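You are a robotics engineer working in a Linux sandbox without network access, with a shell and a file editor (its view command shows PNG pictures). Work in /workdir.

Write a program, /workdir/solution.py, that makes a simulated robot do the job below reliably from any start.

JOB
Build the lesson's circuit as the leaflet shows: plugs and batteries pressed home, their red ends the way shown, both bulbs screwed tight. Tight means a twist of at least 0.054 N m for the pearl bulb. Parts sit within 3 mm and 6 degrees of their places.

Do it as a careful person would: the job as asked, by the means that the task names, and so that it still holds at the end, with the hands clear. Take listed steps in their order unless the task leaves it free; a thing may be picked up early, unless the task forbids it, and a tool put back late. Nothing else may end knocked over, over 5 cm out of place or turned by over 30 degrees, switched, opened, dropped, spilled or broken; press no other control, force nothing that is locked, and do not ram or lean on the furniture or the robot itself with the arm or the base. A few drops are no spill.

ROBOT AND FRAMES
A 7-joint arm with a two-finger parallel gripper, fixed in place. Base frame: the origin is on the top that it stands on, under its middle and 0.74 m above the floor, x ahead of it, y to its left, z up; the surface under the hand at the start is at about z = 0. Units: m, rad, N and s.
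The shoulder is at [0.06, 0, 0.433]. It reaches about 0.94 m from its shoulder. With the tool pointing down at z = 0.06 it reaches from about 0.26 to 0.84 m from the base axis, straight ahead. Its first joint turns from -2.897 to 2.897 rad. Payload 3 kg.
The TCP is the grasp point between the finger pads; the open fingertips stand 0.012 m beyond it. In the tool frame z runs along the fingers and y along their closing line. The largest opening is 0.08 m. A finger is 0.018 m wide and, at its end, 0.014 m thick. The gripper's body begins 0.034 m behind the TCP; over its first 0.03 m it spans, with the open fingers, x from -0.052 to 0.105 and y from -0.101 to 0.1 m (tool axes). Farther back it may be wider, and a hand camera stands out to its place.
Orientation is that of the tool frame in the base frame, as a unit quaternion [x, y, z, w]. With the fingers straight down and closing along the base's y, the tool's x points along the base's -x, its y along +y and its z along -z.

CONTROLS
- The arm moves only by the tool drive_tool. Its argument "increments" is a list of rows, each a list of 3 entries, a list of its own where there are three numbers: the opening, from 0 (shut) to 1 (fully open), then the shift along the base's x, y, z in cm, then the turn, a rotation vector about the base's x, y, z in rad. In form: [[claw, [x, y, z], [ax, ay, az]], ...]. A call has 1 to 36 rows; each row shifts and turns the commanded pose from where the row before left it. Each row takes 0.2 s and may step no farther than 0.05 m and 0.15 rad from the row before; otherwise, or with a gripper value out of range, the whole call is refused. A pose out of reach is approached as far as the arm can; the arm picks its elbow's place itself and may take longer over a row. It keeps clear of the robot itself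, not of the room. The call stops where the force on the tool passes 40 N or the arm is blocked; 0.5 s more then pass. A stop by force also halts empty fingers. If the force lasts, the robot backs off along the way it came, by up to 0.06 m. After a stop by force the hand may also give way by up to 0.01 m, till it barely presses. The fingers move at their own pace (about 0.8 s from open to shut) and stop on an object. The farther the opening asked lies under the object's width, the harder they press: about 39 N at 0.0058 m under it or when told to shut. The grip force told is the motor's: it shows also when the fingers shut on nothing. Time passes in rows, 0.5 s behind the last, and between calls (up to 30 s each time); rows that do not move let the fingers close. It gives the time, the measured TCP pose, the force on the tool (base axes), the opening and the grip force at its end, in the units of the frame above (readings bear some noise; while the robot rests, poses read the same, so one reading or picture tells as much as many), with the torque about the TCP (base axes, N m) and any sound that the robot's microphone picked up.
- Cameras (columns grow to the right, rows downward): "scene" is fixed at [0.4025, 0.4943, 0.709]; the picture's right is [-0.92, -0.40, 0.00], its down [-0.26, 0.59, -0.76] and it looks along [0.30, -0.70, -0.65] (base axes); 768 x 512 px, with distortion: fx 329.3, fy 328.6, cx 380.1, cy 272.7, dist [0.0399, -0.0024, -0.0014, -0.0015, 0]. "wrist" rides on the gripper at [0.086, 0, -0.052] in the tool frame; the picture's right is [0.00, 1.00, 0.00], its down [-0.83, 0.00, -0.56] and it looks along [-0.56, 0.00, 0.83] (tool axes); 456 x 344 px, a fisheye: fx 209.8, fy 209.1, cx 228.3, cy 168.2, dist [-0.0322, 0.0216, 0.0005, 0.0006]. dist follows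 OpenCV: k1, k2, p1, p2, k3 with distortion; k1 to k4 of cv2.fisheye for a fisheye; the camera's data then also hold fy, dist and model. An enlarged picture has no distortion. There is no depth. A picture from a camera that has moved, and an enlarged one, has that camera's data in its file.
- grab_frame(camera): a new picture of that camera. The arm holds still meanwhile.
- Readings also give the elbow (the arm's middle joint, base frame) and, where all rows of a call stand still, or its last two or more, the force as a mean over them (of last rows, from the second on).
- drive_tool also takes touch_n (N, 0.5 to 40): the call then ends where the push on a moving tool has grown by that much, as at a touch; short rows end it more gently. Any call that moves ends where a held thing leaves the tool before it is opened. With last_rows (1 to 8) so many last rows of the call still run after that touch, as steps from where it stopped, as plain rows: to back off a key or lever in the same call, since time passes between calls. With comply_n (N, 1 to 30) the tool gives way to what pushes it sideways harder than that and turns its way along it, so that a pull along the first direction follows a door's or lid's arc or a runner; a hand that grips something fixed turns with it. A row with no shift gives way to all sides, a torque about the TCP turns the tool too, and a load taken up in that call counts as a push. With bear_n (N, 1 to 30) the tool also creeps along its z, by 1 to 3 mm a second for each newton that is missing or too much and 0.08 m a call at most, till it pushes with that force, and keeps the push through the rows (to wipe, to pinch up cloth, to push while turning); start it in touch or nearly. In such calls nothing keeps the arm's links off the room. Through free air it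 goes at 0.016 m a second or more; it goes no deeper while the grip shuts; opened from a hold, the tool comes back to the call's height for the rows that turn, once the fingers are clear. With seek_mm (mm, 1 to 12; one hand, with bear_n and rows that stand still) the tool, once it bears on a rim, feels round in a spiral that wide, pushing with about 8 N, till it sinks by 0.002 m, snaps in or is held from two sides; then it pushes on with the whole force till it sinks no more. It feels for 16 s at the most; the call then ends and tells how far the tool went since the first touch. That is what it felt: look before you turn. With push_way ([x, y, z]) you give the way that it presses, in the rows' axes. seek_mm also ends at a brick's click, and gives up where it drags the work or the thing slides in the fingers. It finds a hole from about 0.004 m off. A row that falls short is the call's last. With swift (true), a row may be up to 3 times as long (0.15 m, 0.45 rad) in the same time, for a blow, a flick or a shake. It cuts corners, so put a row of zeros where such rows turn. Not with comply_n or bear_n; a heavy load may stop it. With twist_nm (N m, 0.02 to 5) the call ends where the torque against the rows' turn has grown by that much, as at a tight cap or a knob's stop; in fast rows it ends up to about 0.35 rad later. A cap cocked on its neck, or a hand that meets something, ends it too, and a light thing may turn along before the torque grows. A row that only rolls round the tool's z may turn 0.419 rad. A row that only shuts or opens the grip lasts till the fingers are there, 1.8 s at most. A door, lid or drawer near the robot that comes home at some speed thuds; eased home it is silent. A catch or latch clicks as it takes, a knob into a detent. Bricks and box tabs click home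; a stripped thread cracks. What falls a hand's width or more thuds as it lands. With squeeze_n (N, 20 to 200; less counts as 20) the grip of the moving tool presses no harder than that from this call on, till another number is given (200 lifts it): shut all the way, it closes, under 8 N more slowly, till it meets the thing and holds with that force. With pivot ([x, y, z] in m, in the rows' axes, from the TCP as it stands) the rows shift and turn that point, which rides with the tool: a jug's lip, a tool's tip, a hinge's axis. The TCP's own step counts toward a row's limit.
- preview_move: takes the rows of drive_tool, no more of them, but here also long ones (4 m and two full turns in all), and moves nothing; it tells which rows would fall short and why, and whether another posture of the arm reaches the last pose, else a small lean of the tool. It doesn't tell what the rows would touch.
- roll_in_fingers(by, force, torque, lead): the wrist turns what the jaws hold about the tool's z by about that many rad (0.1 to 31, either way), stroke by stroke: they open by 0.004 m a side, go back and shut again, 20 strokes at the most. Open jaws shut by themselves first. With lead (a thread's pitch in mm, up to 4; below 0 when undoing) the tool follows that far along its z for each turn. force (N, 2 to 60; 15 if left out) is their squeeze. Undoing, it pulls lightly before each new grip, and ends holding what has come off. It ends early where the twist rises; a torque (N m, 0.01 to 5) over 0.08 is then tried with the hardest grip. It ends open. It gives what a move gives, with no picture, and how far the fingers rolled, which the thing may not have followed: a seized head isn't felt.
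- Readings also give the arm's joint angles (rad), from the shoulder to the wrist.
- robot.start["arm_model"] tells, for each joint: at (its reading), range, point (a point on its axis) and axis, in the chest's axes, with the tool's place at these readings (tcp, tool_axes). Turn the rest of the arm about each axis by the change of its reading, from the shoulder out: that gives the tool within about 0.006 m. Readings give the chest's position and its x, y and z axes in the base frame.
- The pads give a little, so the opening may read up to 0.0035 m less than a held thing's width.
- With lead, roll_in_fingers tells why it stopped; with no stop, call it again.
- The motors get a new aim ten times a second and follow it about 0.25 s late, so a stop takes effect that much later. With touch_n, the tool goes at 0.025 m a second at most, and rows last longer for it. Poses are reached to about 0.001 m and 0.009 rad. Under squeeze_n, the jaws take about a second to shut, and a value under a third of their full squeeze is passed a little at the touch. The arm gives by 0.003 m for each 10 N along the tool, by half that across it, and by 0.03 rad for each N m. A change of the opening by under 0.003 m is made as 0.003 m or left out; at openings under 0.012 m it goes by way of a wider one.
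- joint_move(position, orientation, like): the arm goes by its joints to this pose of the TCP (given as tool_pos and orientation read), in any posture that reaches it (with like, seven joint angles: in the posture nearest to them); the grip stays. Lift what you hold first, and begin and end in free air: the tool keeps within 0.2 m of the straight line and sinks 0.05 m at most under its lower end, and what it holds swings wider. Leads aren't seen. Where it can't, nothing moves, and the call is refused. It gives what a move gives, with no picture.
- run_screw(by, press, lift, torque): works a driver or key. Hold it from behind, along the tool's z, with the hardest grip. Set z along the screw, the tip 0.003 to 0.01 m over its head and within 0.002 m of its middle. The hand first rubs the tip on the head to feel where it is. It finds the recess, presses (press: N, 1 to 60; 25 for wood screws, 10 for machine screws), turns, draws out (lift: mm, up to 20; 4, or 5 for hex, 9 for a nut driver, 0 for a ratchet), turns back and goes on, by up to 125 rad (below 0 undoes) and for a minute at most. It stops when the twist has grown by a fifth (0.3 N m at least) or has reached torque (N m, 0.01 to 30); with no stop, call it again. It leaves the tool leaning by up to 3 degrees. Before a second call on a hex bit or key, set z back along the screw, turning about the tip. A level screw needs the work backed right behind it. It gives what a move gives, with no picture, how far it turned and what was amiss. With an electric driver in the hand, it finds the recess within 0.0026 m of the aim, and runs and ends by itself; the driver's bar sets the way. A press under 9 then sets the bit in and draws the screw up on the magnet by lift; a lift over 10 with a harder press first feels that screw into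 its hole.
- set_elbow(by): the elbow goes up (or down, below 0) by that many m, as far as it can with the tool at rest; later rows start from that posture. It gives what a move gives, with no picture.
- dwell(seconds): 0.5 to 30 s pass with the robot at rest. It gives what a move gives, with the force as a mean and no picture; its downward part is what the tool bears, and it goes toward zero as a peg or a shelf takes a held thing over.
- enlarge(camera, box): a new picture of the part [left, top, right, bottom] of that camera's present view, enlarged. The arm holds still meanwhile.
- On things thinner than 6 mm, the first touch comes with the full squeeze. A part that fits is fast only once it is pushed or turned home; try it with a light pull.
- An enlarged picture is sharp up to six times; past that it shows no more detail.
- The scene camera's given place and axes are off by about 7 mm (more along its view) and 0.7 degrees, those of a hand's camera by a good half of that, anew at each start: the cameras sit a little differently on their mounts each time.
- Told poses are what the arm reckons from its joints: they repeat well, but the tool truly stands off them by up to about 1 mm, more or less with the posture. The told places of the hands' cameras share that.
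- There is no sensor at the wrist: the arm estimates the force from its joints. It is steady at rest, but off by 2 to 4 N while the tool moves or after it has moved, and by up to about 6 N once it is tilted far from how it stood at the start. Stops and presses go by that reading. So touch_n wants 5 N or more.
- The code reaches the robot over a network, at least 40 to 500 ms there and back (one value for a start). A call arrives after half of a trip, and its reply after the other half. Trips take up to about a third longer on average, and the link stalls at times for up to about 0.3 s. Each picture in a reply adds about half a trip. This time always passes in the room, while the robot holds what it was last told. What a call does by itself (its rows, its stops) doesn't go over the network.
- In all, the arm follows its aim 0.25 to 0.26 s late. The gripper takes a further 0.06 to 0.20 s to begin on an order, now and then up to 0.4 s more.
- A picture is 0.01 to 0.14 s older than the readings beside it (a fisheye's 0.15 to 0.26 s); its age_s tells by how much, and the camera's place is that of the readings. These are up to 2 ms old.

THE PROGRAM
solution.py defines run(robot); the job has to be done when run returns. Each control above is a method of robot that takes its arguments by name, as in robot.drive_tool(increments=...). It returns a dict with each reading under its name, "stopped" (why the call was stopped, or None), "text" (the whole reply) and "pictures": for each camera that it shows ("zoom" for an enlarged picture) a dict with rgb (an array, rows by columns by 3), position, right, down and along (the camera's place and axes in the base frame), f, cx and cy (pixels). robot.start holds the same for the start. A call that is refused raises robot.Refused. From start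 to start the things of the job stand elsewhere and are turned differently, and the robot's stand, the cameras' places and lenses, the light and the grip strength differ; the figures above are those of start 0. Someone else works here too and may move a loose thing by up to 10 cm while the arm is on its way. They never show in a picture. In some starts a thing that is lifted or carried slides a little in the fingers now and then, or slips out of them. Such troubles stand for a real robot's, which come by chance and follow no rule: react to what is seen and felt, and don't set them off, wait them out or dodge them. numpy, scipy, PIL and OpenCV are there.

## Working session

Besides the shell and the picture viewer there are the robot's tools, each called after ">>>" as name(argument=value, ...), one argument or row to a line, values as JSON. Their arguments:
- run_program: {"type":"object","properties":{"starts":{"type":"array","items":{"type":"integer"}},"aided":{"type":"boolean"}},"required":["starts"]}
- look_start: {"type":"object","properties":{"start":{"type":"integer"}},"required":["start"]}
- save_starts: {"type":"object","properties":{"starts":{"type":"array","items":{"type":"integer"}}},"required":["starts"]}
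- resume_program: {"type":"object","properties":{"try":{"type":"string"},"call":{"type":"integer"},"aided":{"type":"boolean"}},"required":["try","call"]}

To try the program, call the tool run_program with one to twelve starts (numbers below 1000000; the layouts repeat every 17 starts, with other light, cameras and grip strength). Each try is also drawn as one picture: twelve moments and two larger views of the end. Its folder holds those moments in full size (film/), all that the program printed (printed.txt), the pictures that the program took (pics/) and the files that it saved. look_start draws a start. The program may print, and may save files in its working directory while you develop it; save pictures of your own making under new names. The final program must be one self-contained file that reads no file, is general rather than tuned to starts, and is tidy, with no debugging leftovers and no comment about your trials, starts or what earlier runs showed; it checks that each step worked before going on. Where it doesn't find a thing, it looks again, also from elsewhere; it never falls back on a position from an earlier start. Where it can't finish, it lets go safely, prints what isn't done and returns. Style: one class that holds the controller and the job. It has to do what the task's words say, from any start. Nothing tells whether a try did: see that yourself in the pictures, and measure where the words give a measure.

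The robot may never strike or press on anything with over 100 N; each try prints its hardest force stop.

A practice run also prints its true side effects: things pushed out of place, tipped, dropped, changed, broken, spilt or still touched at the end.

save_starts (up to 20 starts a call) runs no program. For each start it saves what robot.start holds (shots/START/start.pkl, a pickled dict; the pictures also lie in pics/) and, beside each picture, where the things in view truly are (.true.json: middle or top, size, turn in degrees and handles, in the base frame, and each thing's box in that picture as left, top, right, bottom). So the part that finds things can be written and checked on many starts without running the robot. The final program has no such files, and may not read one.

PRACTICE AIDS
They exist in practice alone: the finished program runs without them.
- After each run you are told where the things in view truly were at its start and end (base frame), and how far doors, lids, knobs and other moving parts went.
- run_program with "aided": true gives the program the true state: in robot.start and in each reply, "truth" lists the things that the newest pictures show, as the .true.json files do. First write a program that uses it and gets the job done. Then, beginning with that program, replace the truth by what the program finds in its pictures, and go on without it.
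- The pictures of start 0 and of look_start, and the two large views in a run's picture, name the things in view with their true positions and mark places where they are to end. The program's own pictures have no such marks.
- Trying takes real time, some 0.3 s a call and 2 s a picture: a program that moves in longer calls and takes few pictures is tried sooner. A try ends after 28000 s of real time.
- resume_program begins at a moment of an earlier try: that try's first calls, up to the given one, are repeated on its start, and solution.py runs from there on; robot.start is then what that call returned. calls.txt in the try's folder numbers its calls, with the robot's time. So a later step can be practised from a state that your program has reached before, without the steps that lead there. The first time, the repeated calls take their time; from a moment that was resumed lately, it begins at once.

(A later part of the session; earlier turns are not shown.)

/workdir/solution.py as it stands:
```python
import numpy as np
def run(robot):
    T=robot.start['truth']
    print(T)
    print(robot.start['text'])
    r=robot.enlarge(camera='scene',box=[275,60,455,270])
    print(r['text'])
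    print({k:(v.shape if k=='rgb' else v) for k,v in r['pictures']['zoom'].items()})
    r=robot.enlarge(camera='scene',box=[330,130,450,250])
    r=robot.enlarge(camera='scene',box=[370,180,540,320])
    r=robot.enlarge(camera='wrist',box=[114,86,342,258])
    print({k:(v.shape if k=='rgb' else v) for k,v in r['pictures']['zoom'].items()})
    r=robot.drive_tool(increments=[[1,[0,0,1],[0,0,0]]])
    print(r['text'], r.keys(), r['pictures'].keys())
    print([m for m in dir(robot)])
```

>>> run_program(
  starts=[1],
  aided=true,
)

```text
start 1: the program ran to its end; ended at 2 s after 5 calls; force stops 0; side effects: none; picture: runs/003_start1/film.png
truly, at the start (base frame, m): circuit panel middle [0.334, 0.199, 0.021], turned -93.0 degrees; push switch plug middle [0.35, 0.444, 0.029], turned -90.0 degrees; fuse plug middle [0.445, 0.606, 0.011], turned 143.0 degrees; link plug middle [0.202, 0.643, 0.011], turned -74.0 degrees; white lamp plug middle [0.348, -0.049, 0.03], turned -91.0 degrees; yellow lamp plug middle [0.221, -0.048, 0.03], turned -91.0 degrees; resistor plug middle [0.314, 0.635, 0.011], turned 23.0 degrees; diode plug middle [0.286, 0.444, 0.03], turned -90.0 degrees; link plug middle [0.35, 0.536, 0.025], turned -90.0 degrees; resistor plug middle [0.413, 0.444, 0.025], turned -90.0 degrees; buzzer plug middle [0.284, -0.049, 0.028], turned -91.0 degrees; link plug middle [0.413, 0.536, 0.025], turned -90.0 degrees; pearl bulb middle [0.283, -0.234, 0.007], turned -84.0 degrees; pearl bulb middle [0.381, -0.224, 0.007], turned 166.0 degrees; battery middle [0.347, -0.141, 0.029], turned -91.0 degrees; battery middle [0.411, -0.096, 0.029], turned -91.0 degrees
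truly, at the end (base frame, m): circuit panel middle [0.334, 0.199, 0.021], turned -93.0 degrees; push switch plug middle [0.35, 0.444, 0.029], turned -90.0 degrees; fuse plug middle [0.445, 0.606, 0.011], turned 143.0 degrees; link plug middle [0.202, 0.643, 0.011], turned -74.0 degrees; white lamp plug middle [0.348, -0.049, 0.03], turned -91.0 degrees; yellow lamp plug middle [0.221, -0.048, 0.03], turned -91.0 degrees; resistor plug middle [0.314, 0.635, 0.011], turned 23.0 degrees; diode plug middle [0.286, 0.444, 0.03], turned -90.0 degrees; link plug middle [0.35, 0.536, 0.025], turned -90.0 degrees; resistor plug middle [0.413, 0.444, 0.025], turned -90.0 degrees; buzzer plug middle [0.284, -0.049, 0.028], turned -91.0 degrees; link plug middle [0.413, 0.536, 0.025], turned -90.0 degrees; pearl bulb middle [0.283, -0.234, 0.007], turned -84.0 degrees; pearl bulb middle [0.381, -0.224, 0.007], turned 166.0 degrees; battery middle [0.347, -0.141, 0.029], turned -91.0 degrees; battery middle [0.411, -0.096, 0.029], turned -91.0 degrees
entre': [0.381, -0.224, 0.007], 'size': [0.017, 0.017, 0.028], 'yaw': 166.0, 'tilt': 79, 'foot_top_z': [-0.005, 0.019]}, {'name': 'battery', 'centre': [0.347, -0.141, 0.029], 'size': [0.05, 0.014, 0.014], 'yaw': -91.0, 'tilt': 0, 'foot_top_z': [0.022, 0.037]}, {'name': 'battery', 'centre': [0.411, -0.096, 0.029], 'size': [0.05, 0.014, 0.014], 'yaw': -91.0, 'tilt': 0, 'foot_top_z': [0.022, 0.037]}]
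clock: 0.0
tool_pos: [0.4793, 0.0736, 0.332]
orientation: [0.0, 1.0, 0.0, 0.0]
force: [0.0, 0.0, 0.0]
ft_torque: [0.0, 0.0, 0.0]
finger_gap: 0.08
finger_force: 0.0
joint angles: [0.134, -0.216, 0.04, 2.594, 0.012, 0.764, 0.164]
elbow: [0.072, 0.0051, 0.7588]
chest position: [0.0, -0.0001, 0.433]
chest axes: [[1.0, -0.0004, 0.0], [0.0004, 1.0, 0.0], [0.0, 0.0, 1.0]]
2.50 times; it has an f, cx and cy of its own
{'position': array([0.2227, 0.6465, 0.5475]), 'right': array([-0.7901, -0.613 ,  0.    ]), 'down': array([-0.5158,  0.6649, -0.5402]), 'along': array([ 0.3312, -0.4268, -0.8415]), 'f': 663.7, 'cx': 420.9, 'cy': 518.5, 'age_s': 0.041, 'rgb': (512, 768, 3)}
{'position': array([0.3928, 0.0733, 0.3842]), 'right': array([6.e-04, 1.e+00, 8.e-04]), 'down': array([ 0.8273, -0.0009,  0.5619]), 'along': array([ 5.619e-01,  2.000e-04, -8.273e-01]), 'f': 345.2, 'cx': 228.6, 'cy': 219.1, 'age_s': 0.232, 'rgb': (456, 456, 3)}
clock: 2.2
tool_pos: [0.4789, 0.0737, 0.3423]
orientation: [0.0, 1.0, 0.0, 0.0]
force: [-1.4, -3.1, -1.5]
ft_torque: [0.34, -0.1, -0.16]
finger_gap: 0.08
finger_force: 0.0
joint angles: [0.134, -0.239, 0.04, 2.585, 0.014, 0.796, 0.164]
elbow: [0.0649, 0.0039, 0.76]
joints allow a turn about the tool's z of: [1.92, -4.538]
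chest position: [0.0, -0.0001, 0.433]
chest axes: [[1.0, 0.0, 0.0], [0.0, 1.0, 0.0], [0.0, 0.0, 1.0]] dict_keys(['stopped', 'text', 'clock', 'tool_pos', 'orientation', 'force', 'ft_torque', 'finger_gap', 'finger_force', 'joint angles', 'elbow', "joints allow a turn about the tool's z of", 'chest position', 'chest axes', 'truth', 'pictures']) dict_keys([])
['Refused', '__class__', '__copy__', '__deepcopy__', '__delattr__', '__dict__', '__dir__', '__doc__', '__eq__', '__firstlineno__', '__format__', '__ge__', '__getattr__', '__getattribute__', '__getstate__', '__gt__', '__hash__', '__init__', '__init_subclass__', '__le__', '__lt__', '__module__', '__ne__', '__new__', '__reduce__', '__reduce_ex__', '__repr__', '__setattr__', '__sizeof__', '__static_attributes__', '__str__', '__subclasshook__', '__weakref__', '_answer', '_n', 'start']
```

```bash
cd /workdir; ls runs/003_start1 runs/003_start1/pics runs/003_start1/film; cat runs/003_start1/calls.txt
```

```text
runs/003_start1:
calls.txt
film
film.png
pics
printed.txt
solution.py

runs/003_start1/film:
00_0s.png
01_0s.png
02_0s.png
03_0s.png
04_0s.png
05_0s.png
06_2s.png
07_2s.png
08_2s.png
09_2s.png
10_2s.png
11_2s.png

runs/003_start1/pics:
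000_scene.json
000_scene.png
000_wrist.json
000_wrist.png
001_zoom.json
001_zoom.png
002_zoom.json
002_zoom.png
003_zoom.json
003_zoom.png
004_zoom.json
004_zoom.png
1 0.1 s enlarge
2 0.5 s enlarge
3 0.8 s enlarge
4 1.1 s enlarge
5 2.2 s drive_tool
```

View /workdir/runs/003_start1/film.png

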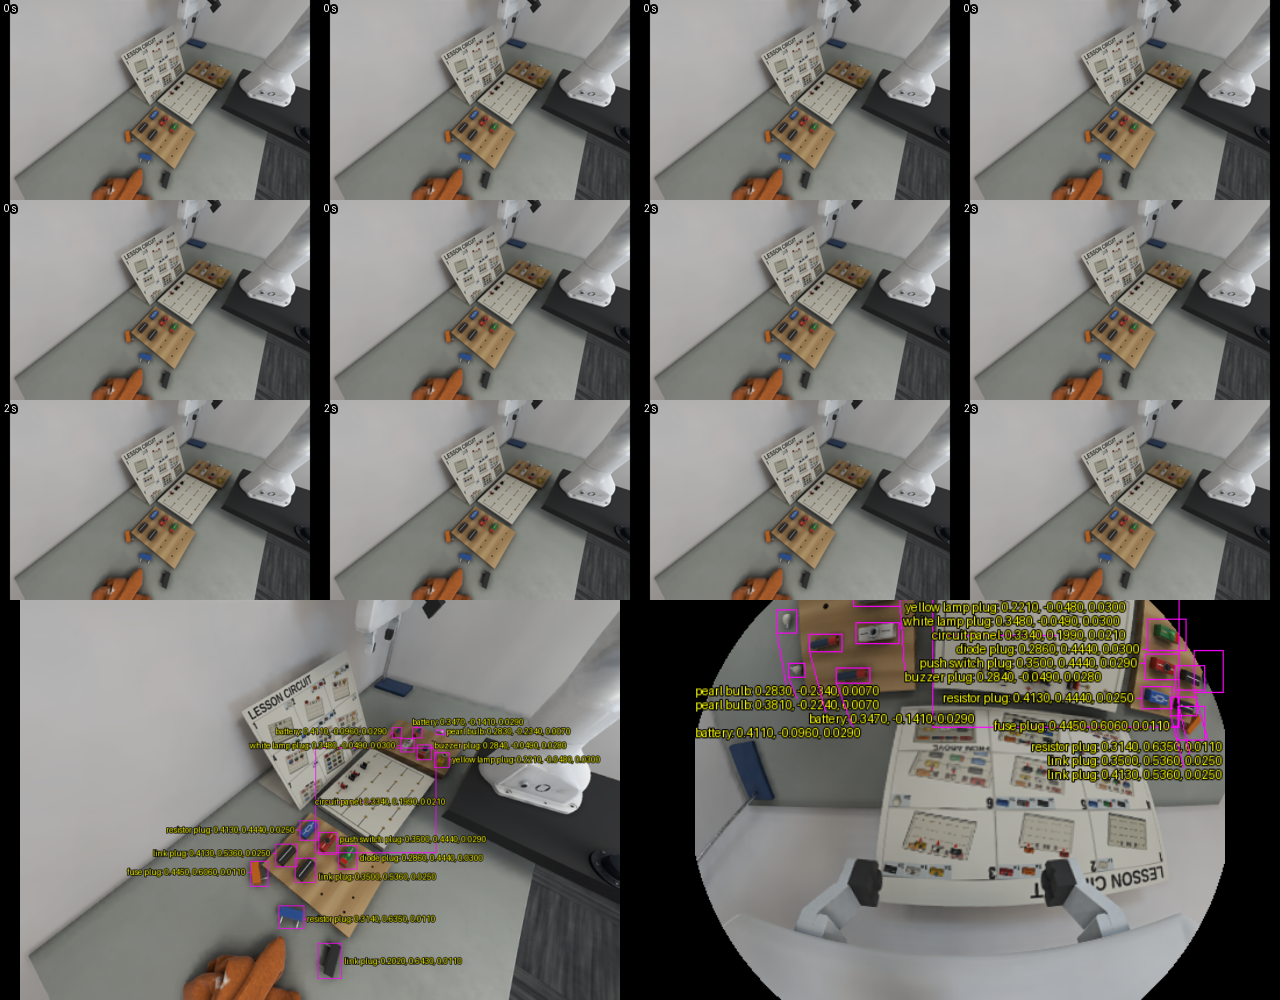

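View /workdir/runs/003_start1/pics/001_zoom.png

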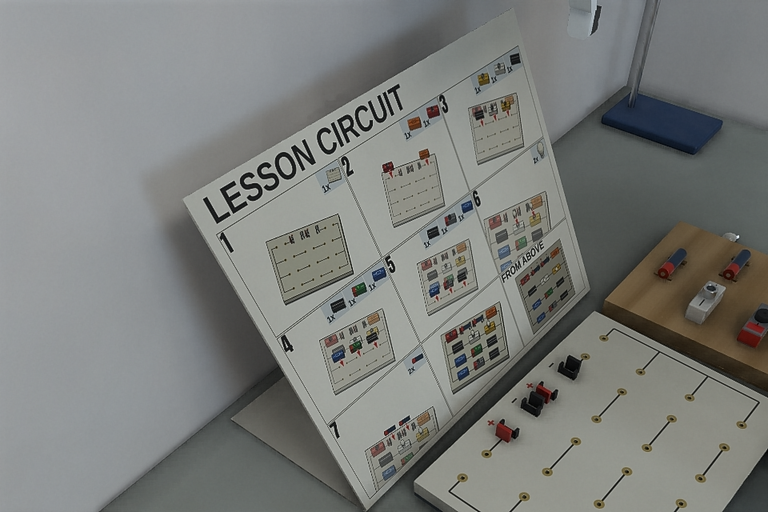

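View /workdir/runs/003_start1/pics/003_zoom.png

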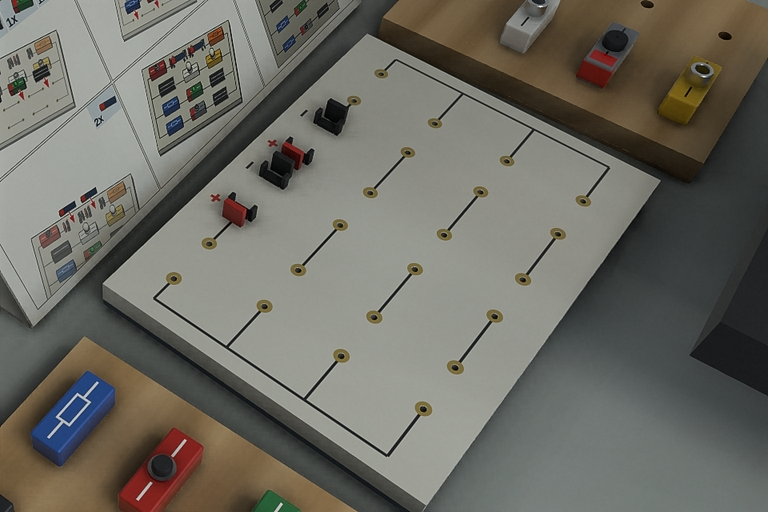

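View /workdir/runs/003_start1/pics/004_zoom.png

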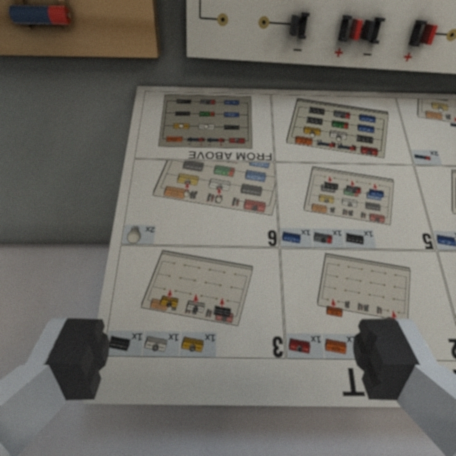

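```bash
cd /workdir; mkdir -p dev; cat > dev/base.py <<'E'
import numpy as np, cv2, pickle
from scipy.spatial.transform import Rotation as Rot
def rz(a): return Rot.from_rotvec([0,0,a]).as_matrix()
def rv(v): return Rot.from_rotvec(v).as_matrix()
DOWN=np.array([[-1,0,0],[0,1,0],[0,0,-1.]])
CAMP=np.array([0.086,0,-0.052])
class B:
    def __init__(s,robot):
        s.r=robot; s.last=robot.start; s.sync(); s.claw=1.0
    def sync(s):
        s.p=np.array(s.last['tool_pos']); s.R=Rot.from_quat(s.last['orientation']).as_matrix()
    def go(s,p,R=None,claw=None,step=0.045,**k):
        s.sync()
        if R is None: R=s.R
        if claw is not None: s.claw=claw
        d=np.array(p)-s.p; w=Rot.from_matrix(R@s.R.T).as_rotvec()
        n=int(max(1,np.ceil(np.linalg.norm(d)/step),np.ceil(np.linalg.norm(w)/0.14)))
        rows=[[s.claw,list(d/n*100),list(w/n)]]*n
        while rows:
            s.last=s.r.drive_tool(increments=rows[:36],**k); rows=rows[36:]
            if s.last['stopped']: print('STOP',s.last['stopped']); break
        s.sync()
        return s.last
    def pix(s,cam,P):
        d=np.array(P)-cam['position']; x,y,z=d@cam['right'],d@cam['down'],d@cam['along']
        if cam.get('model')=='fisheye':
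            r=np.hypot(x,y); th=np.arctan2(r,z); k=cam['dist']
            t=th*(1+k[0]*th**2+k[1]*th**4+k[2]*th**6+k[3]*th**8)
            return np.array([cam['cx']+cam['f']*t*x/r,cam['cy']+cam['fy']*t*y/r])
        return np.array([cam['cx']+cam['f']*x/z,cam['cy']+cam['f']*y/z])
E
cat dev/base.py > solution.py; cat >> solution.py <<'E'
def run(robot):
    b=B(robot)
    T=robot.start['truth']
    p=[t for t in T if t['name']=='circuit panel'][0]
    a=np.radians(p['yaw']+90); F=rz(a); c=np.array(p['centre']); c[2]=0
    b.go([b.p[0],b.p[1],0.38])
    R=F@rv([0,-0.35,0])@DOWN
    b.go(c+F@[0.10,0,0.38],F@DOWN)
    b.go(c+F@[0.10,0,0.22],R)
    r=robot.grab_frame(camera='wrist')
    print([t for t in r['truth'] if 'leaf' in t['name']])
    r=robot.enlarge(camera='wrist',box=[58,0,398,340])
    for y in (10,90,170):
        for x in (80,178,276):
            r=robot.enlarge(camera='wrist',box=[x,y,x+100,y+100])
            print(r['text'],r['pictures']['zoom']['rgb'].shape,r['pictures']['zoom']['f'])
E
```

```text
(no output)
```

>>> run_program(
  starts=[1],
  aided=true,
)

```text
start 1: the program ran to its end; ended at 8 s after 14 calls; force stops 0; side effects: none; picture: runs/004_start1/film.png
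truly, at the start (base frame, m): circuit panel middle [0.334, 0.199, 0.021], turned -93.0 degrees; push switch plug middle [0.35, 0.444, 0.029], turned -90.0 degrees; fuse plug middle [0.445, 0.606, 0.011], turned 143.0 degrees; link plug middle [0.202, 0.643, 0.011], turned -74.0 degrees; white lamp plug middle [0.348, -0.049, 0.03], turned -91.0 degrees; yellow lamp plug middle [0.221, -0.048, 0.03], turned -91.0 degrees; resistor plug middle [0.314, 0.635, 0.011], turned 23.0 degrees; diode plug middle [0.286, 0.444, 0.03], turned -90.0 degrees; link plug middle [0.35, 0.536, 0.025], turned -90.0 degrees; resistor plug middle [0.413, 0.444, 0.025], turned -90.0 degrees; buzzer plug middle [0.284, -0.049, 0.028], turned -91.0 degrees; link plug middle [0.413, 0.536, 0.025], turned -90.0 degrees; pearl bulb middle [0.283, -0.234, 0.007], turned -84.0 degrees; pearl bulb middle [0.381, -0.224, 0.007], turned 166.0 degrees; battery middle [0.347, -0.141, 0.029], turned -91.0 degrees; battery middle [0.411, -0.096, 0.029], turned -91.0 degrees
truly, at the end (base frame, m): circuit panel middle [0.334, 0.199, 0.021], turned -93.0 degrees; push switch plug middle [0.35, 0.444, 0.029], turned -90.0 degrees; fuse plug middle [0.445, 0.606, 0.011], turned 143.0 degrees; link plug middle [0.202, 0.643, 0.011], turned -74.0 degrees; white lamp plug middle [0.348, -0.049, 0.03], turned -91.0 degrees; yellow lamp plug middle [0.221, -0.048, 0.03], turned -91.0 degrees; resistor plug middle [0.314, 0.635, 0.011], turned 23.0 degrees; diode plug middle [0.286, 0.444, 0.03], turned -90.0 degrees; link plug middle [0.35, 0.536, 0.025], turned -90.0 degrees; resistor plug middle [0.413, 0.444, 0.025], turned -90.0 degrees; buzzer plug middle [0.284, -0.049, 0.028], turned -91.0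 degrees; link plug middle [0.413, 0.536, 0.025], turned -90.0 degrees; pearl bulb middle [0.283, -0.234, 0.007], turned -84.0 degrees; pearl bulb middle [0.381, -0.224, 0.007], turned 166.0 degrees; battery middle [0.347, -0.141, 0.029], turned -91.0 degrees; battery middle [0.411, -0.096, 0.029], turned -91.0 degrees
[]
2.26 times; it has an f, cx and cy of its own (456, 456, 3) 473.4
3.10 times; it has an f, cx and cy of its own (456, 456, 3) 650.2
2.26 times; it has an f, cx and cy of its own (456, 456, 3) 475.0
3.14 times; it has an f, cx and cy of its own (456, 456, 3) 659.5
4.23 times; it has an f, cx and cy of its own (456, 456, 3) 886.6
3.16 times; it has an f, cx and cy of its own (456, 456, 3) 662.0
2.94 times; it has an f, cx and cy of its own (456, 456, 3) 617.8
4.04 times; it has an f, cx and cy of its own (456, 456, 3) 848.6
2.96 times; it has an f, cx and cy of its own (456, 456, 3) 620.4
```

```bash
cd /workdir; cat > dev/sheet.py <<'E'
import sys
from PIL import Image
def sheet(files,out,cols,rot=0,size=None):
    ims=[Image.open(f).convert('RGB').rotate(rot,expand=True) for f in files]
    if size: ims=[i.resize((size,int(size*i.height/i.width))) for i in ims]
    w=max(i.width for i in ims);h=max(i.height for i in ims)
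    rows=(len(ims)+cols-1)//cols
    im=Image.new('RGB',(w*cols,h*rows))
    for k,i in enumerate(ims): im.paste(i,(w*(k%cols),h*(k//cols)))
    im.save(out)
if __name__=='__main__':
    sheet(sys.argv[5:],sys.argv[1],int(sys.argv[2]),int(sys.argv[3]),int(sys.argv[4]) or None)
E
ls runs/004_start1/pics; python3 dev/sheet.py pics/a.png 3 180 0 $(ls -r runs/004_start1/pics/*zoom.png | head -9)
```

```text
000_scene.json
000_scene.png
000_wrist.json
000_wrist.png
004_wrist.json
004_wrist.png
005_zoom.json
005_zoom.png
006_zoom.json
006_zoom.png
008_zoom.json
008_zoom.png
009_zoom.json
009_zoom.png
010_zoom.json
010_zoom.png
011_zoom.json
011_zoom.png
012_zoom.json
012_zoom.png
013_zoom.json
013_zoom.png
014_zoom.json
014_zoom.png
015_zoom.json
015_zoom.png
```

View /workdir/pics/a.png

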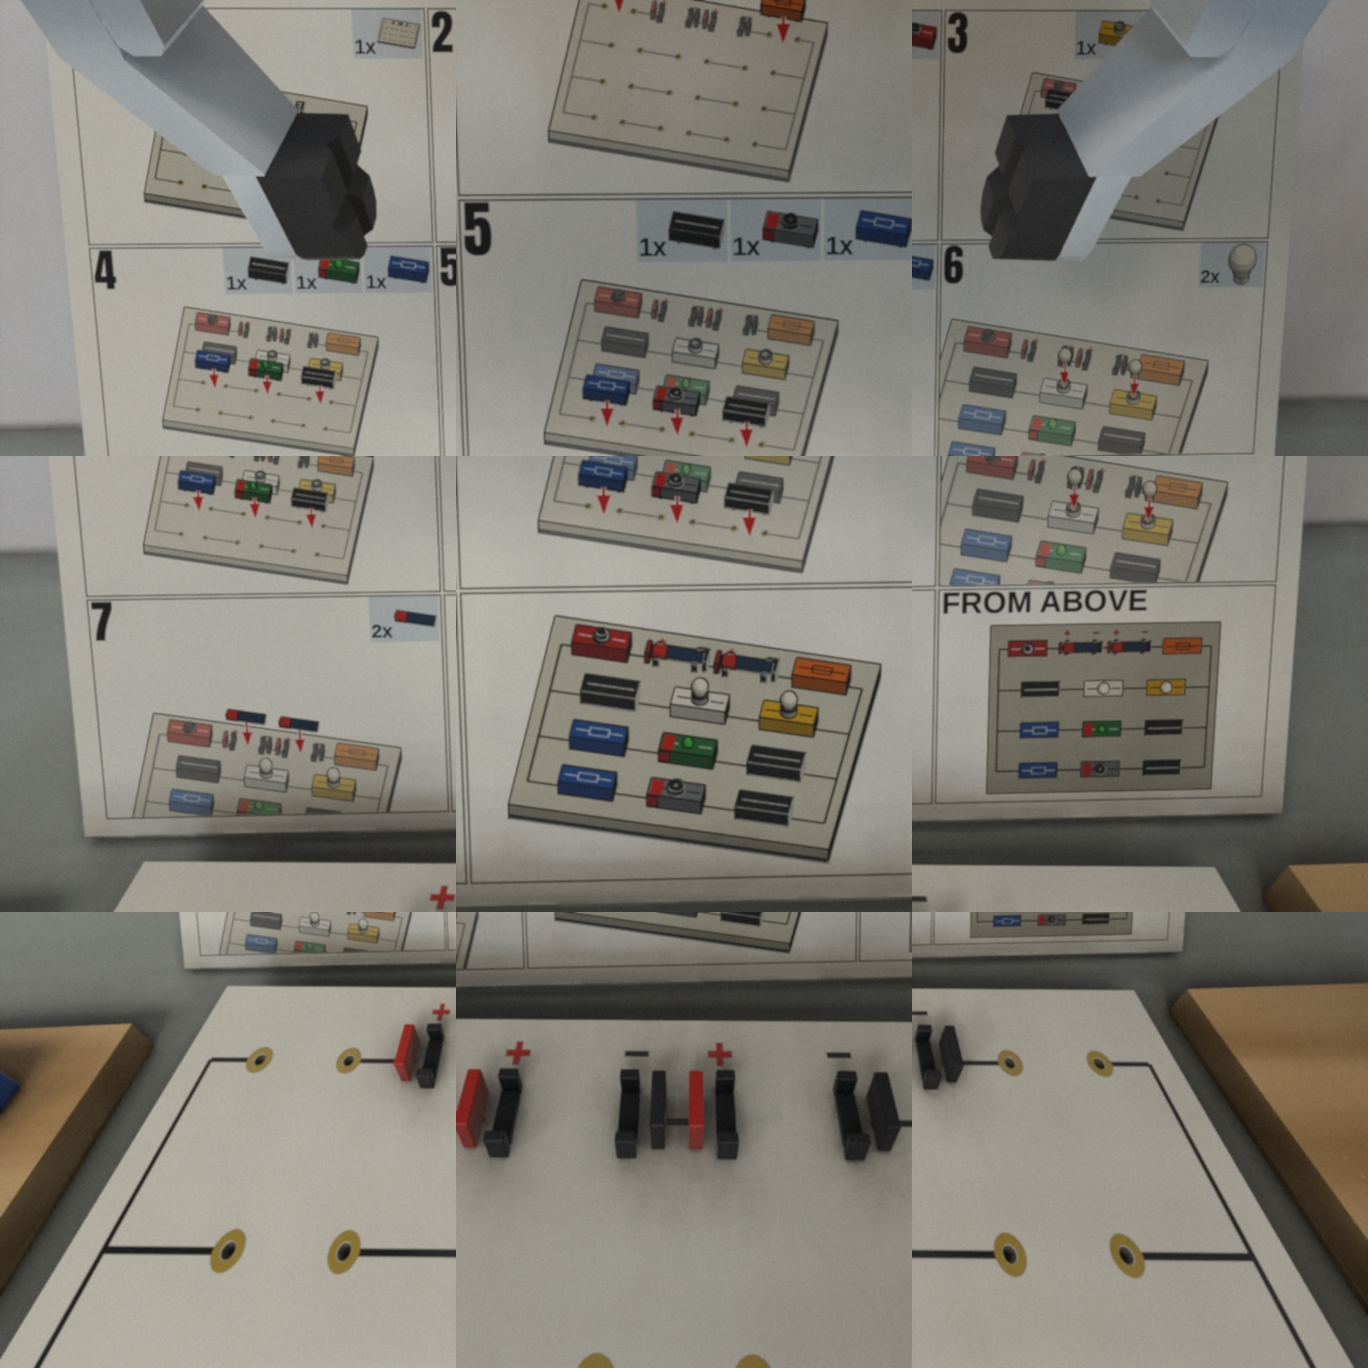

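```bash
cd /workdir; python3 -c "
import pickle,numpy as np,json
for s in range(17):
    d=pickle.load(open(f'shots/{s}/start.pkl','rb'))
    m=d['arm_model']
    T=json.load(open(f'shots/{s}/pics/000_scene.true.json'))['things']+json.load(open(f'shots/{s}/pics/000_wrist.true.json'))['things']
    sh=np.array(m['point'][0][:2])
    r=[np.hypot(*(np.array(t['centre'][:2])-sh)) for t in T if 'leaf' not in t['name']]
    p=d['pictures']
    print(s,m['point'][0],m['axis'][0],m['axis'][1],m['at'][0],'r %.2f %.2f'%(min(r),max(r)),p['wrist']['f'],p['wrist']['cx'],p['wrist']['cy'],p['wrist']['rgb'].shape,p['scene']['f'],p['scene']['rgb'].shape)
"
```

```text
0 [0.06, 0.0, 0.0] [0.0, 0.0, 1.0] [-0.0724, 0.9974, 0.0] 0.07243 r 0.20 0.71 209.8 228.3 168.2 (344, 456, 3) 329.3 (512, 768, 3)
1 [0.06, 0.0, 0.0] [0.0, 0.0, 1.0] [-0.1346, 0.9909, 0.0] 0.13491 r 0.17 0.72 209.8 228.3 168.2 (344, 456, 3) 265.6 (512, 768, 3)
2 [0.06, 0.0, 0.0] [0.0, 0.0, 1.0] [-0.3125, 0.9499, 0.0] 0.31782 r 0.11 0.75 209.8 228.3 168.2 (344, 456, 3) 297.8 (512, 768, 3)
3 [0.06, 0.0, 0.0] [0.0, 0.0, 1.0] [-1.0, -0.006, 0.0] 1.57673 r 0.17 0.74 209.8 228.3 168.2 (344, 456, 3) 337.3 (512, 768, 3)
4 [0.06, 0.0, 0.0] [0.0, 0.0, 1.0] [0.0964, 0.9953, 0.0] -0.09652 r 0.22 0.71 209.8 228.3 168.2 (344, 456, 3) 295.0 (512, 768, 3)
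5 [0.06, 0.0, 0.0] [0.0, 0.0, 1.0] [-0.1239, 0.9923, 0.0] 0.12427 r 0.26 0.63 209.8 228.3 168.2 (344, 456, 3) 314.0 (512, 768, 3)
6 [0.06, 0.0, 0.0] [0.0, 0.0, 1.0] [-0.485, 0.8745, 0.0] 0.50632 r 0.16 0.80 209.8 228.3 168.2 (344, 456, 3) 267.5 (512, 768, 3)
7 [0.06, 0.0, 0.0] [0.0, 0.0, 1.0] [-0.226, 0.9741, 0.0] 0.22794 r 0.18 0.73 209.8 228.3 168.2 (344, 456, 3) 270.4 (512, 768, 3)
8 [0.06, 0.0, 0.0] [0.0, 0.0, 1.0] [-0.3004, 0.9538, 0.0] 0.30508 r 0.18 0.78 209.8 228.3 168.2 (344, 456, 3) 334.5 (512, 768, 3)
9 [0.06, 0.0, 0.0] [0.0, 0.0, 1.0] [-0.7817, 0.6236, 0.0] 0.89745 r 0.11 0.75 209.8 228.3 168.2 (344, 456, 3) 300.5 (512, 768, 3)
10 [0.06, 0.0, 0.0] [0.0, 0.0, 1.0] [-0.5465, 0.8375, 0.0] 0.57823 r 0.18 0.63 209.8 228.3 168.2 (344, 456, 3) 305.3 (512, 768, 3)
11 [0.06, 0.0, 0.0] [0.0, 0.0, 1.0] [-0.8877, 0.4604, 0.0] 1.0924 r 0.17 0.75 209.8 228.3 168.2 (344, 456, 3) 334.7 (512, 768, 3)
12 [0.06, 0.0, 0.0] [0.0, 0.0, 1.0] [-0.9578, 0.2874, 0.0] 1.27933 r 0.12 0.75 209.8 228.3 168.2 (344, 456, 3) 313.7 (512, 768, 3)
13 [0.06, 0.0, 0.0] [0.0, 0.0, 1.0] [-0.4762, 0.8793, 0.0] 0.49637 r 0.17 0.75 209.8 228.3 168.2 (344, 456, 3) 367.3 (512, 768, 3)
14 [0.06, 0.0, 0.0] [0.0, 0.0, 1.0] [0.8593, 0.5114, 0.0] -1.03393 r 0.20 0.70 209.8 228.3 168.2 (344, 456, 3) 338.8 (512, 768, 3)
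15 [0.06, 0.0, 0.0] [0.0, 0.0, 1.0] [0.6816, 0.7317, 0.0] -0.74997 r 0.20 0.68 209.8 228.3 168.2 (344, 456, 3) 297.6 (512, 768, 3)
16 [0.06, 0.0, 0.0] [0.0, 0.0, 1.0] [-0.2473, 0.9689, 0.0] 0.24993 r 0.17 0.81 209.8 228.3 168.2 (344, 456, 3) 274.5 (512, 768, 3)
```

View /workdir/pics/sheet1.png

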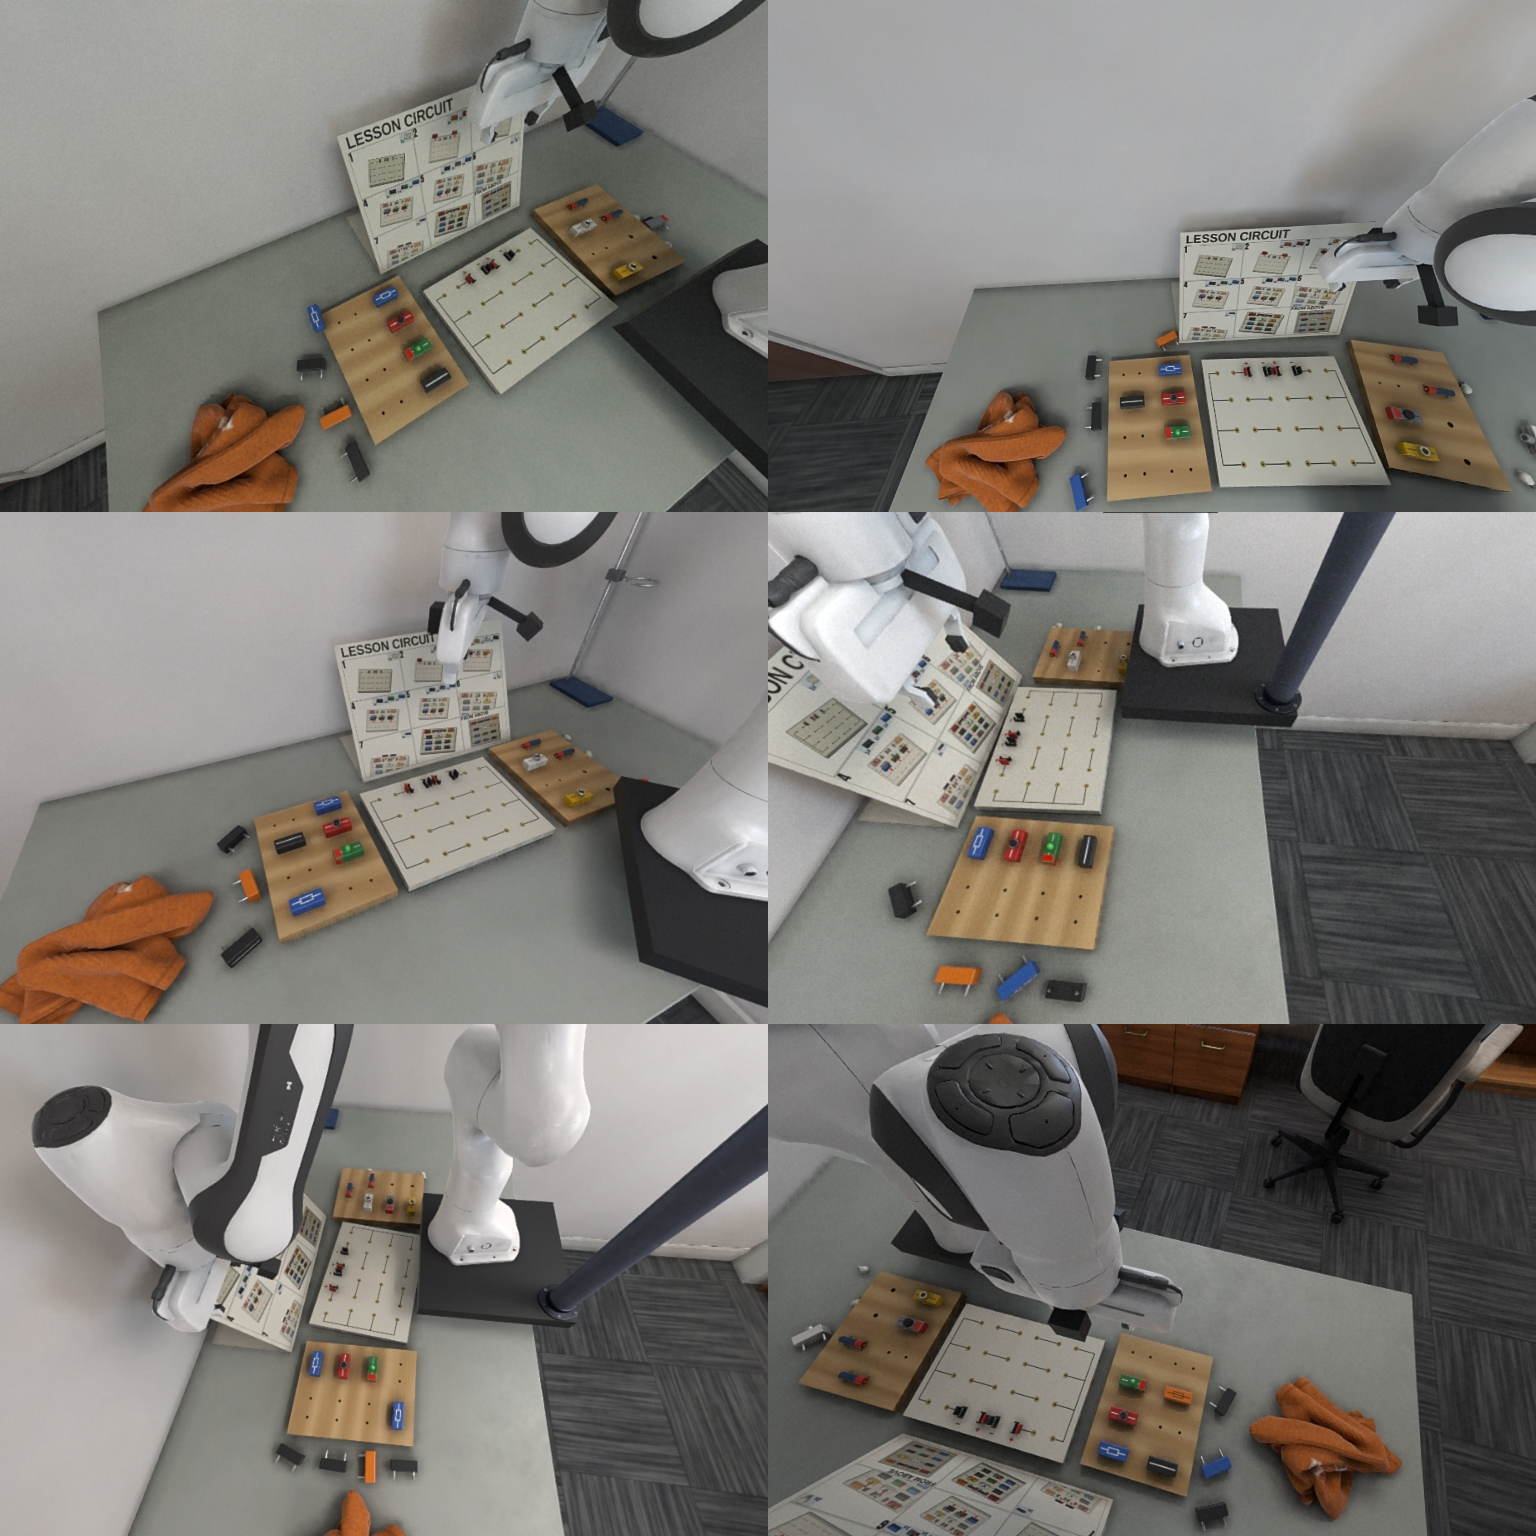

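```bash
cd /workdir; cat >> dev/base.py <<'E'
    def wcam(s):
        c=dict(s.r.start['pictures']['wrist'])
        R0=Rot.from_quat(s.r.start['orientation']).as_matrix(); p0=np.array(s.r.start['tool_pos'])
        M=s.R@R0.T
        for k in('right','down','along'): c[k]=M@c[k]
        c['position']=s.p+M@(c['position']-p0)
        return c
    def zoom(s,P,rad,camera='wrist'):
        c=s.wcam() if camera=='wrist' else s.r.start['pictures']['scene']
        u=s.pix(c,P); h=c['f']*rad/np.linalg.norm(np.array(P)-c['position'])
        H,W=c['rgb'].shape[:2]
        hx=h if camera=='wrist' else 1.5*h
        box=[max(0,u[0]-hx),max(0,u[1]-h),min(W,u[0]+hx),min(H,u[1]+h)]
        r=s.r.enlarge(camera=camera,box=[int(round(x)) for x in box])
        return r
    def hop(s,p,R,z=0.2):
        s.go([s.p[0],s.p[1],max(z,s.p[2])]); s.go([p[0],p[1],max(z,p[2])],R); s.go(p,R)
    def look(s,P,yaw,tilt=0,d=0.14,z=0.18):
        R=rz(yaw)@rv([0,tilt,0])@DOWN
        al=R@np.array([-0.56,0,0.83])
        s.hop(np.array(P)-al*d-R@CAMP,R,z)
E
cat dev/base.py > solution.py; cat >> solution.py <<'E'
def run(robot):
    b=B(robot)
    T=robot.start['truth']
    p=[t for t in T if t['name']=='circuit panel'][0]
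    a=np.radians(p['yaw']+90); F=rz(a); c=np.array(p['centre']); c[2]=0.02
    b.zoom(b.p+[0,0,0.06],0.12,'scene')
    b.zoom([0.1,0,0.07],0.17,'scene')
    for t in T:
        P=np.array(t['centre'])
        if np.hypot(P[0]-0.06,P[1])<0.25 or t['name']=='circuit panel' or t['name'].endswith('leaflet'): continue
        az=np.arctan2(P[1],P[0]-0.06)
        b.look(P,az*0.7,0.1,d=0.18)
        b.zoom(P,0.04)
        print(t['name'],b.last['tool_pos'])
    b.look(c+[0.03,0,0],0.3,0.3,d=0.25)
    robot.grab_frame(camera='wrist')
    b.zoom(c,0.17)
    b.zoom(b.p+[0,0,0.06],0.12,'scene')
    b.zoom(b.p,0.06)
    b.go(b.p,claw=0.3);b.go(b.p)
    b.zoom(b.p,0.03)
    b.zoom(b.p,0.04,'scene')
E
```

```text
(no output)
```

>>> run_program(
  starts=[3],
  aided=true,
)

```text
start 3: the program ran to its end; ended at 61 s after 61 calls; force stops 0; side effects: none; picture: runs/005_start3/film.png
truly, at the start (base frame, m): circuit panel middle [0.302, 0.199, 0.021], turned -96.0 degrees; push switch plug middle [0.335, 0.634, 0.011], turned -171.0 degrees; fuse plug middle [0.286, 0.536, 0.025], turned -90.0 degrees; link plug middle [0.196, 0.627, 0.011], turned -92.0 degrees; white lamp plug middle [0.323, -0.244, 0.011], turned -94.0 degrees; yellow lamp plug middle [0.223, -0.044, 0.03], turned -90.0 degrees; resistor plug middle [0.26, 0.611, 0.011], turned 170.0 degrees; diode plug middle [0.286, 0.444, 0.03], turned -90.0 degrees; link plug middle [0.184, 0.492, 0.024], turned 90.0 degrees; resistor plug middle [0.413, 0.444, 0.025], turned -90.0 degrees; buzzer plug middle [0.286, -0.044, 0.028], turned -90.0 degrees; link plug middle [0.545, 0.558, 0.011], turned 107.0 degrees; pearl bulb middle [0.468, -0.051, 0.007], turned 5.0 degrees; pearl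 bulb middle [0.184, -0.203, 0.007], turned -164.0 degrees; battery middle [0.35, -0.136, 0.029], turned -90.0 degrees; battery middle [0.413, -0.09, 0.029], turned -90.0 degrees
truly, at the end (base frame, m): circuit panel middle [0.302, 0.199, 0.021], turned -96.0 degrees; push switch plug middle [0.335, 0.634, 0.011], turned -171.0 degrees; fuse plug middle [0.286, 0.536, 0.025], turned -90.0 degrees; link plug middle [0.196, 0.627, 0.011], turned -92.0 degrees; white lamp plug middle [0.323, -0.244, 0.011], turned -94.0 degrees; yellow lamp plug middle [0.223, -0.044, 0.03], turned -90.0 degrees; resistor plug middle [0.26, 0.611, 0.011], turned 170.0 degrees; diode plug middle [0.286, 0.444, 0.03], turned -90.0 degrees; link plug middle [0.184, 0.492, 0.024], turned 90.0 degrees; resistor plug middle [0.413, 0.444, 0.025], turned -90.0 degrees; buzzer plug middle [0.286, -0.044, 0.028], turned -90.0 degrees; link plug middle [0.545, 0.558, 0.011], turned 107.0 degrees; pearl bulb middle [0.468, -0.051, 0.007], turned 5.0 degrees; pearl bulb middle [0.184, -0.203, 0.007], turned -164.0 degrees; battery middle [0.35, -0.136, 0.029], turned -90.0 degrees; battery middle [0.413, -0.09, 0.029], turned -90.0 degrees
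push switch plug [0.3311, 0.6309, 0.1099]
fuse plug [0.283, 0.5335, 0.124]
link plug [0.1931, 0.6231, 0.1094]
white lamp plug [0.2646, 0.1303, 0.1792]
resistor plug [0.2566, 0.6075, 0.1089]
diode plug [0.2824, 0.4402, 0.128]
link plug [0.1814, 0.4879, 0.1211]
resistor plug [0.4084, 0.4414, 0.1227]
link plug [0.5418, 0.5557, 0.1098]
pearl bulb [0.463, -0.0506, 0.1049]
battery [0.3459, -0.1342, 0.1266]
battery [0.408, -0.0889, 0.1265]
```

```bash
cd /workdir; ls runs/005_start3/pics/*zoom.png | wc -l;  python3 dev/sheet.py pics/a.png 4 180 380 $(ls runs/005_start3/pics/*zoom.png | sed -n '3,14p');  python3 dev/sheet.py pics/b.png 2 0 0 $(ls runs/005_start3/pics/*zoom.png | sed -n '1,2p;15,20p')
```

```text
19
```

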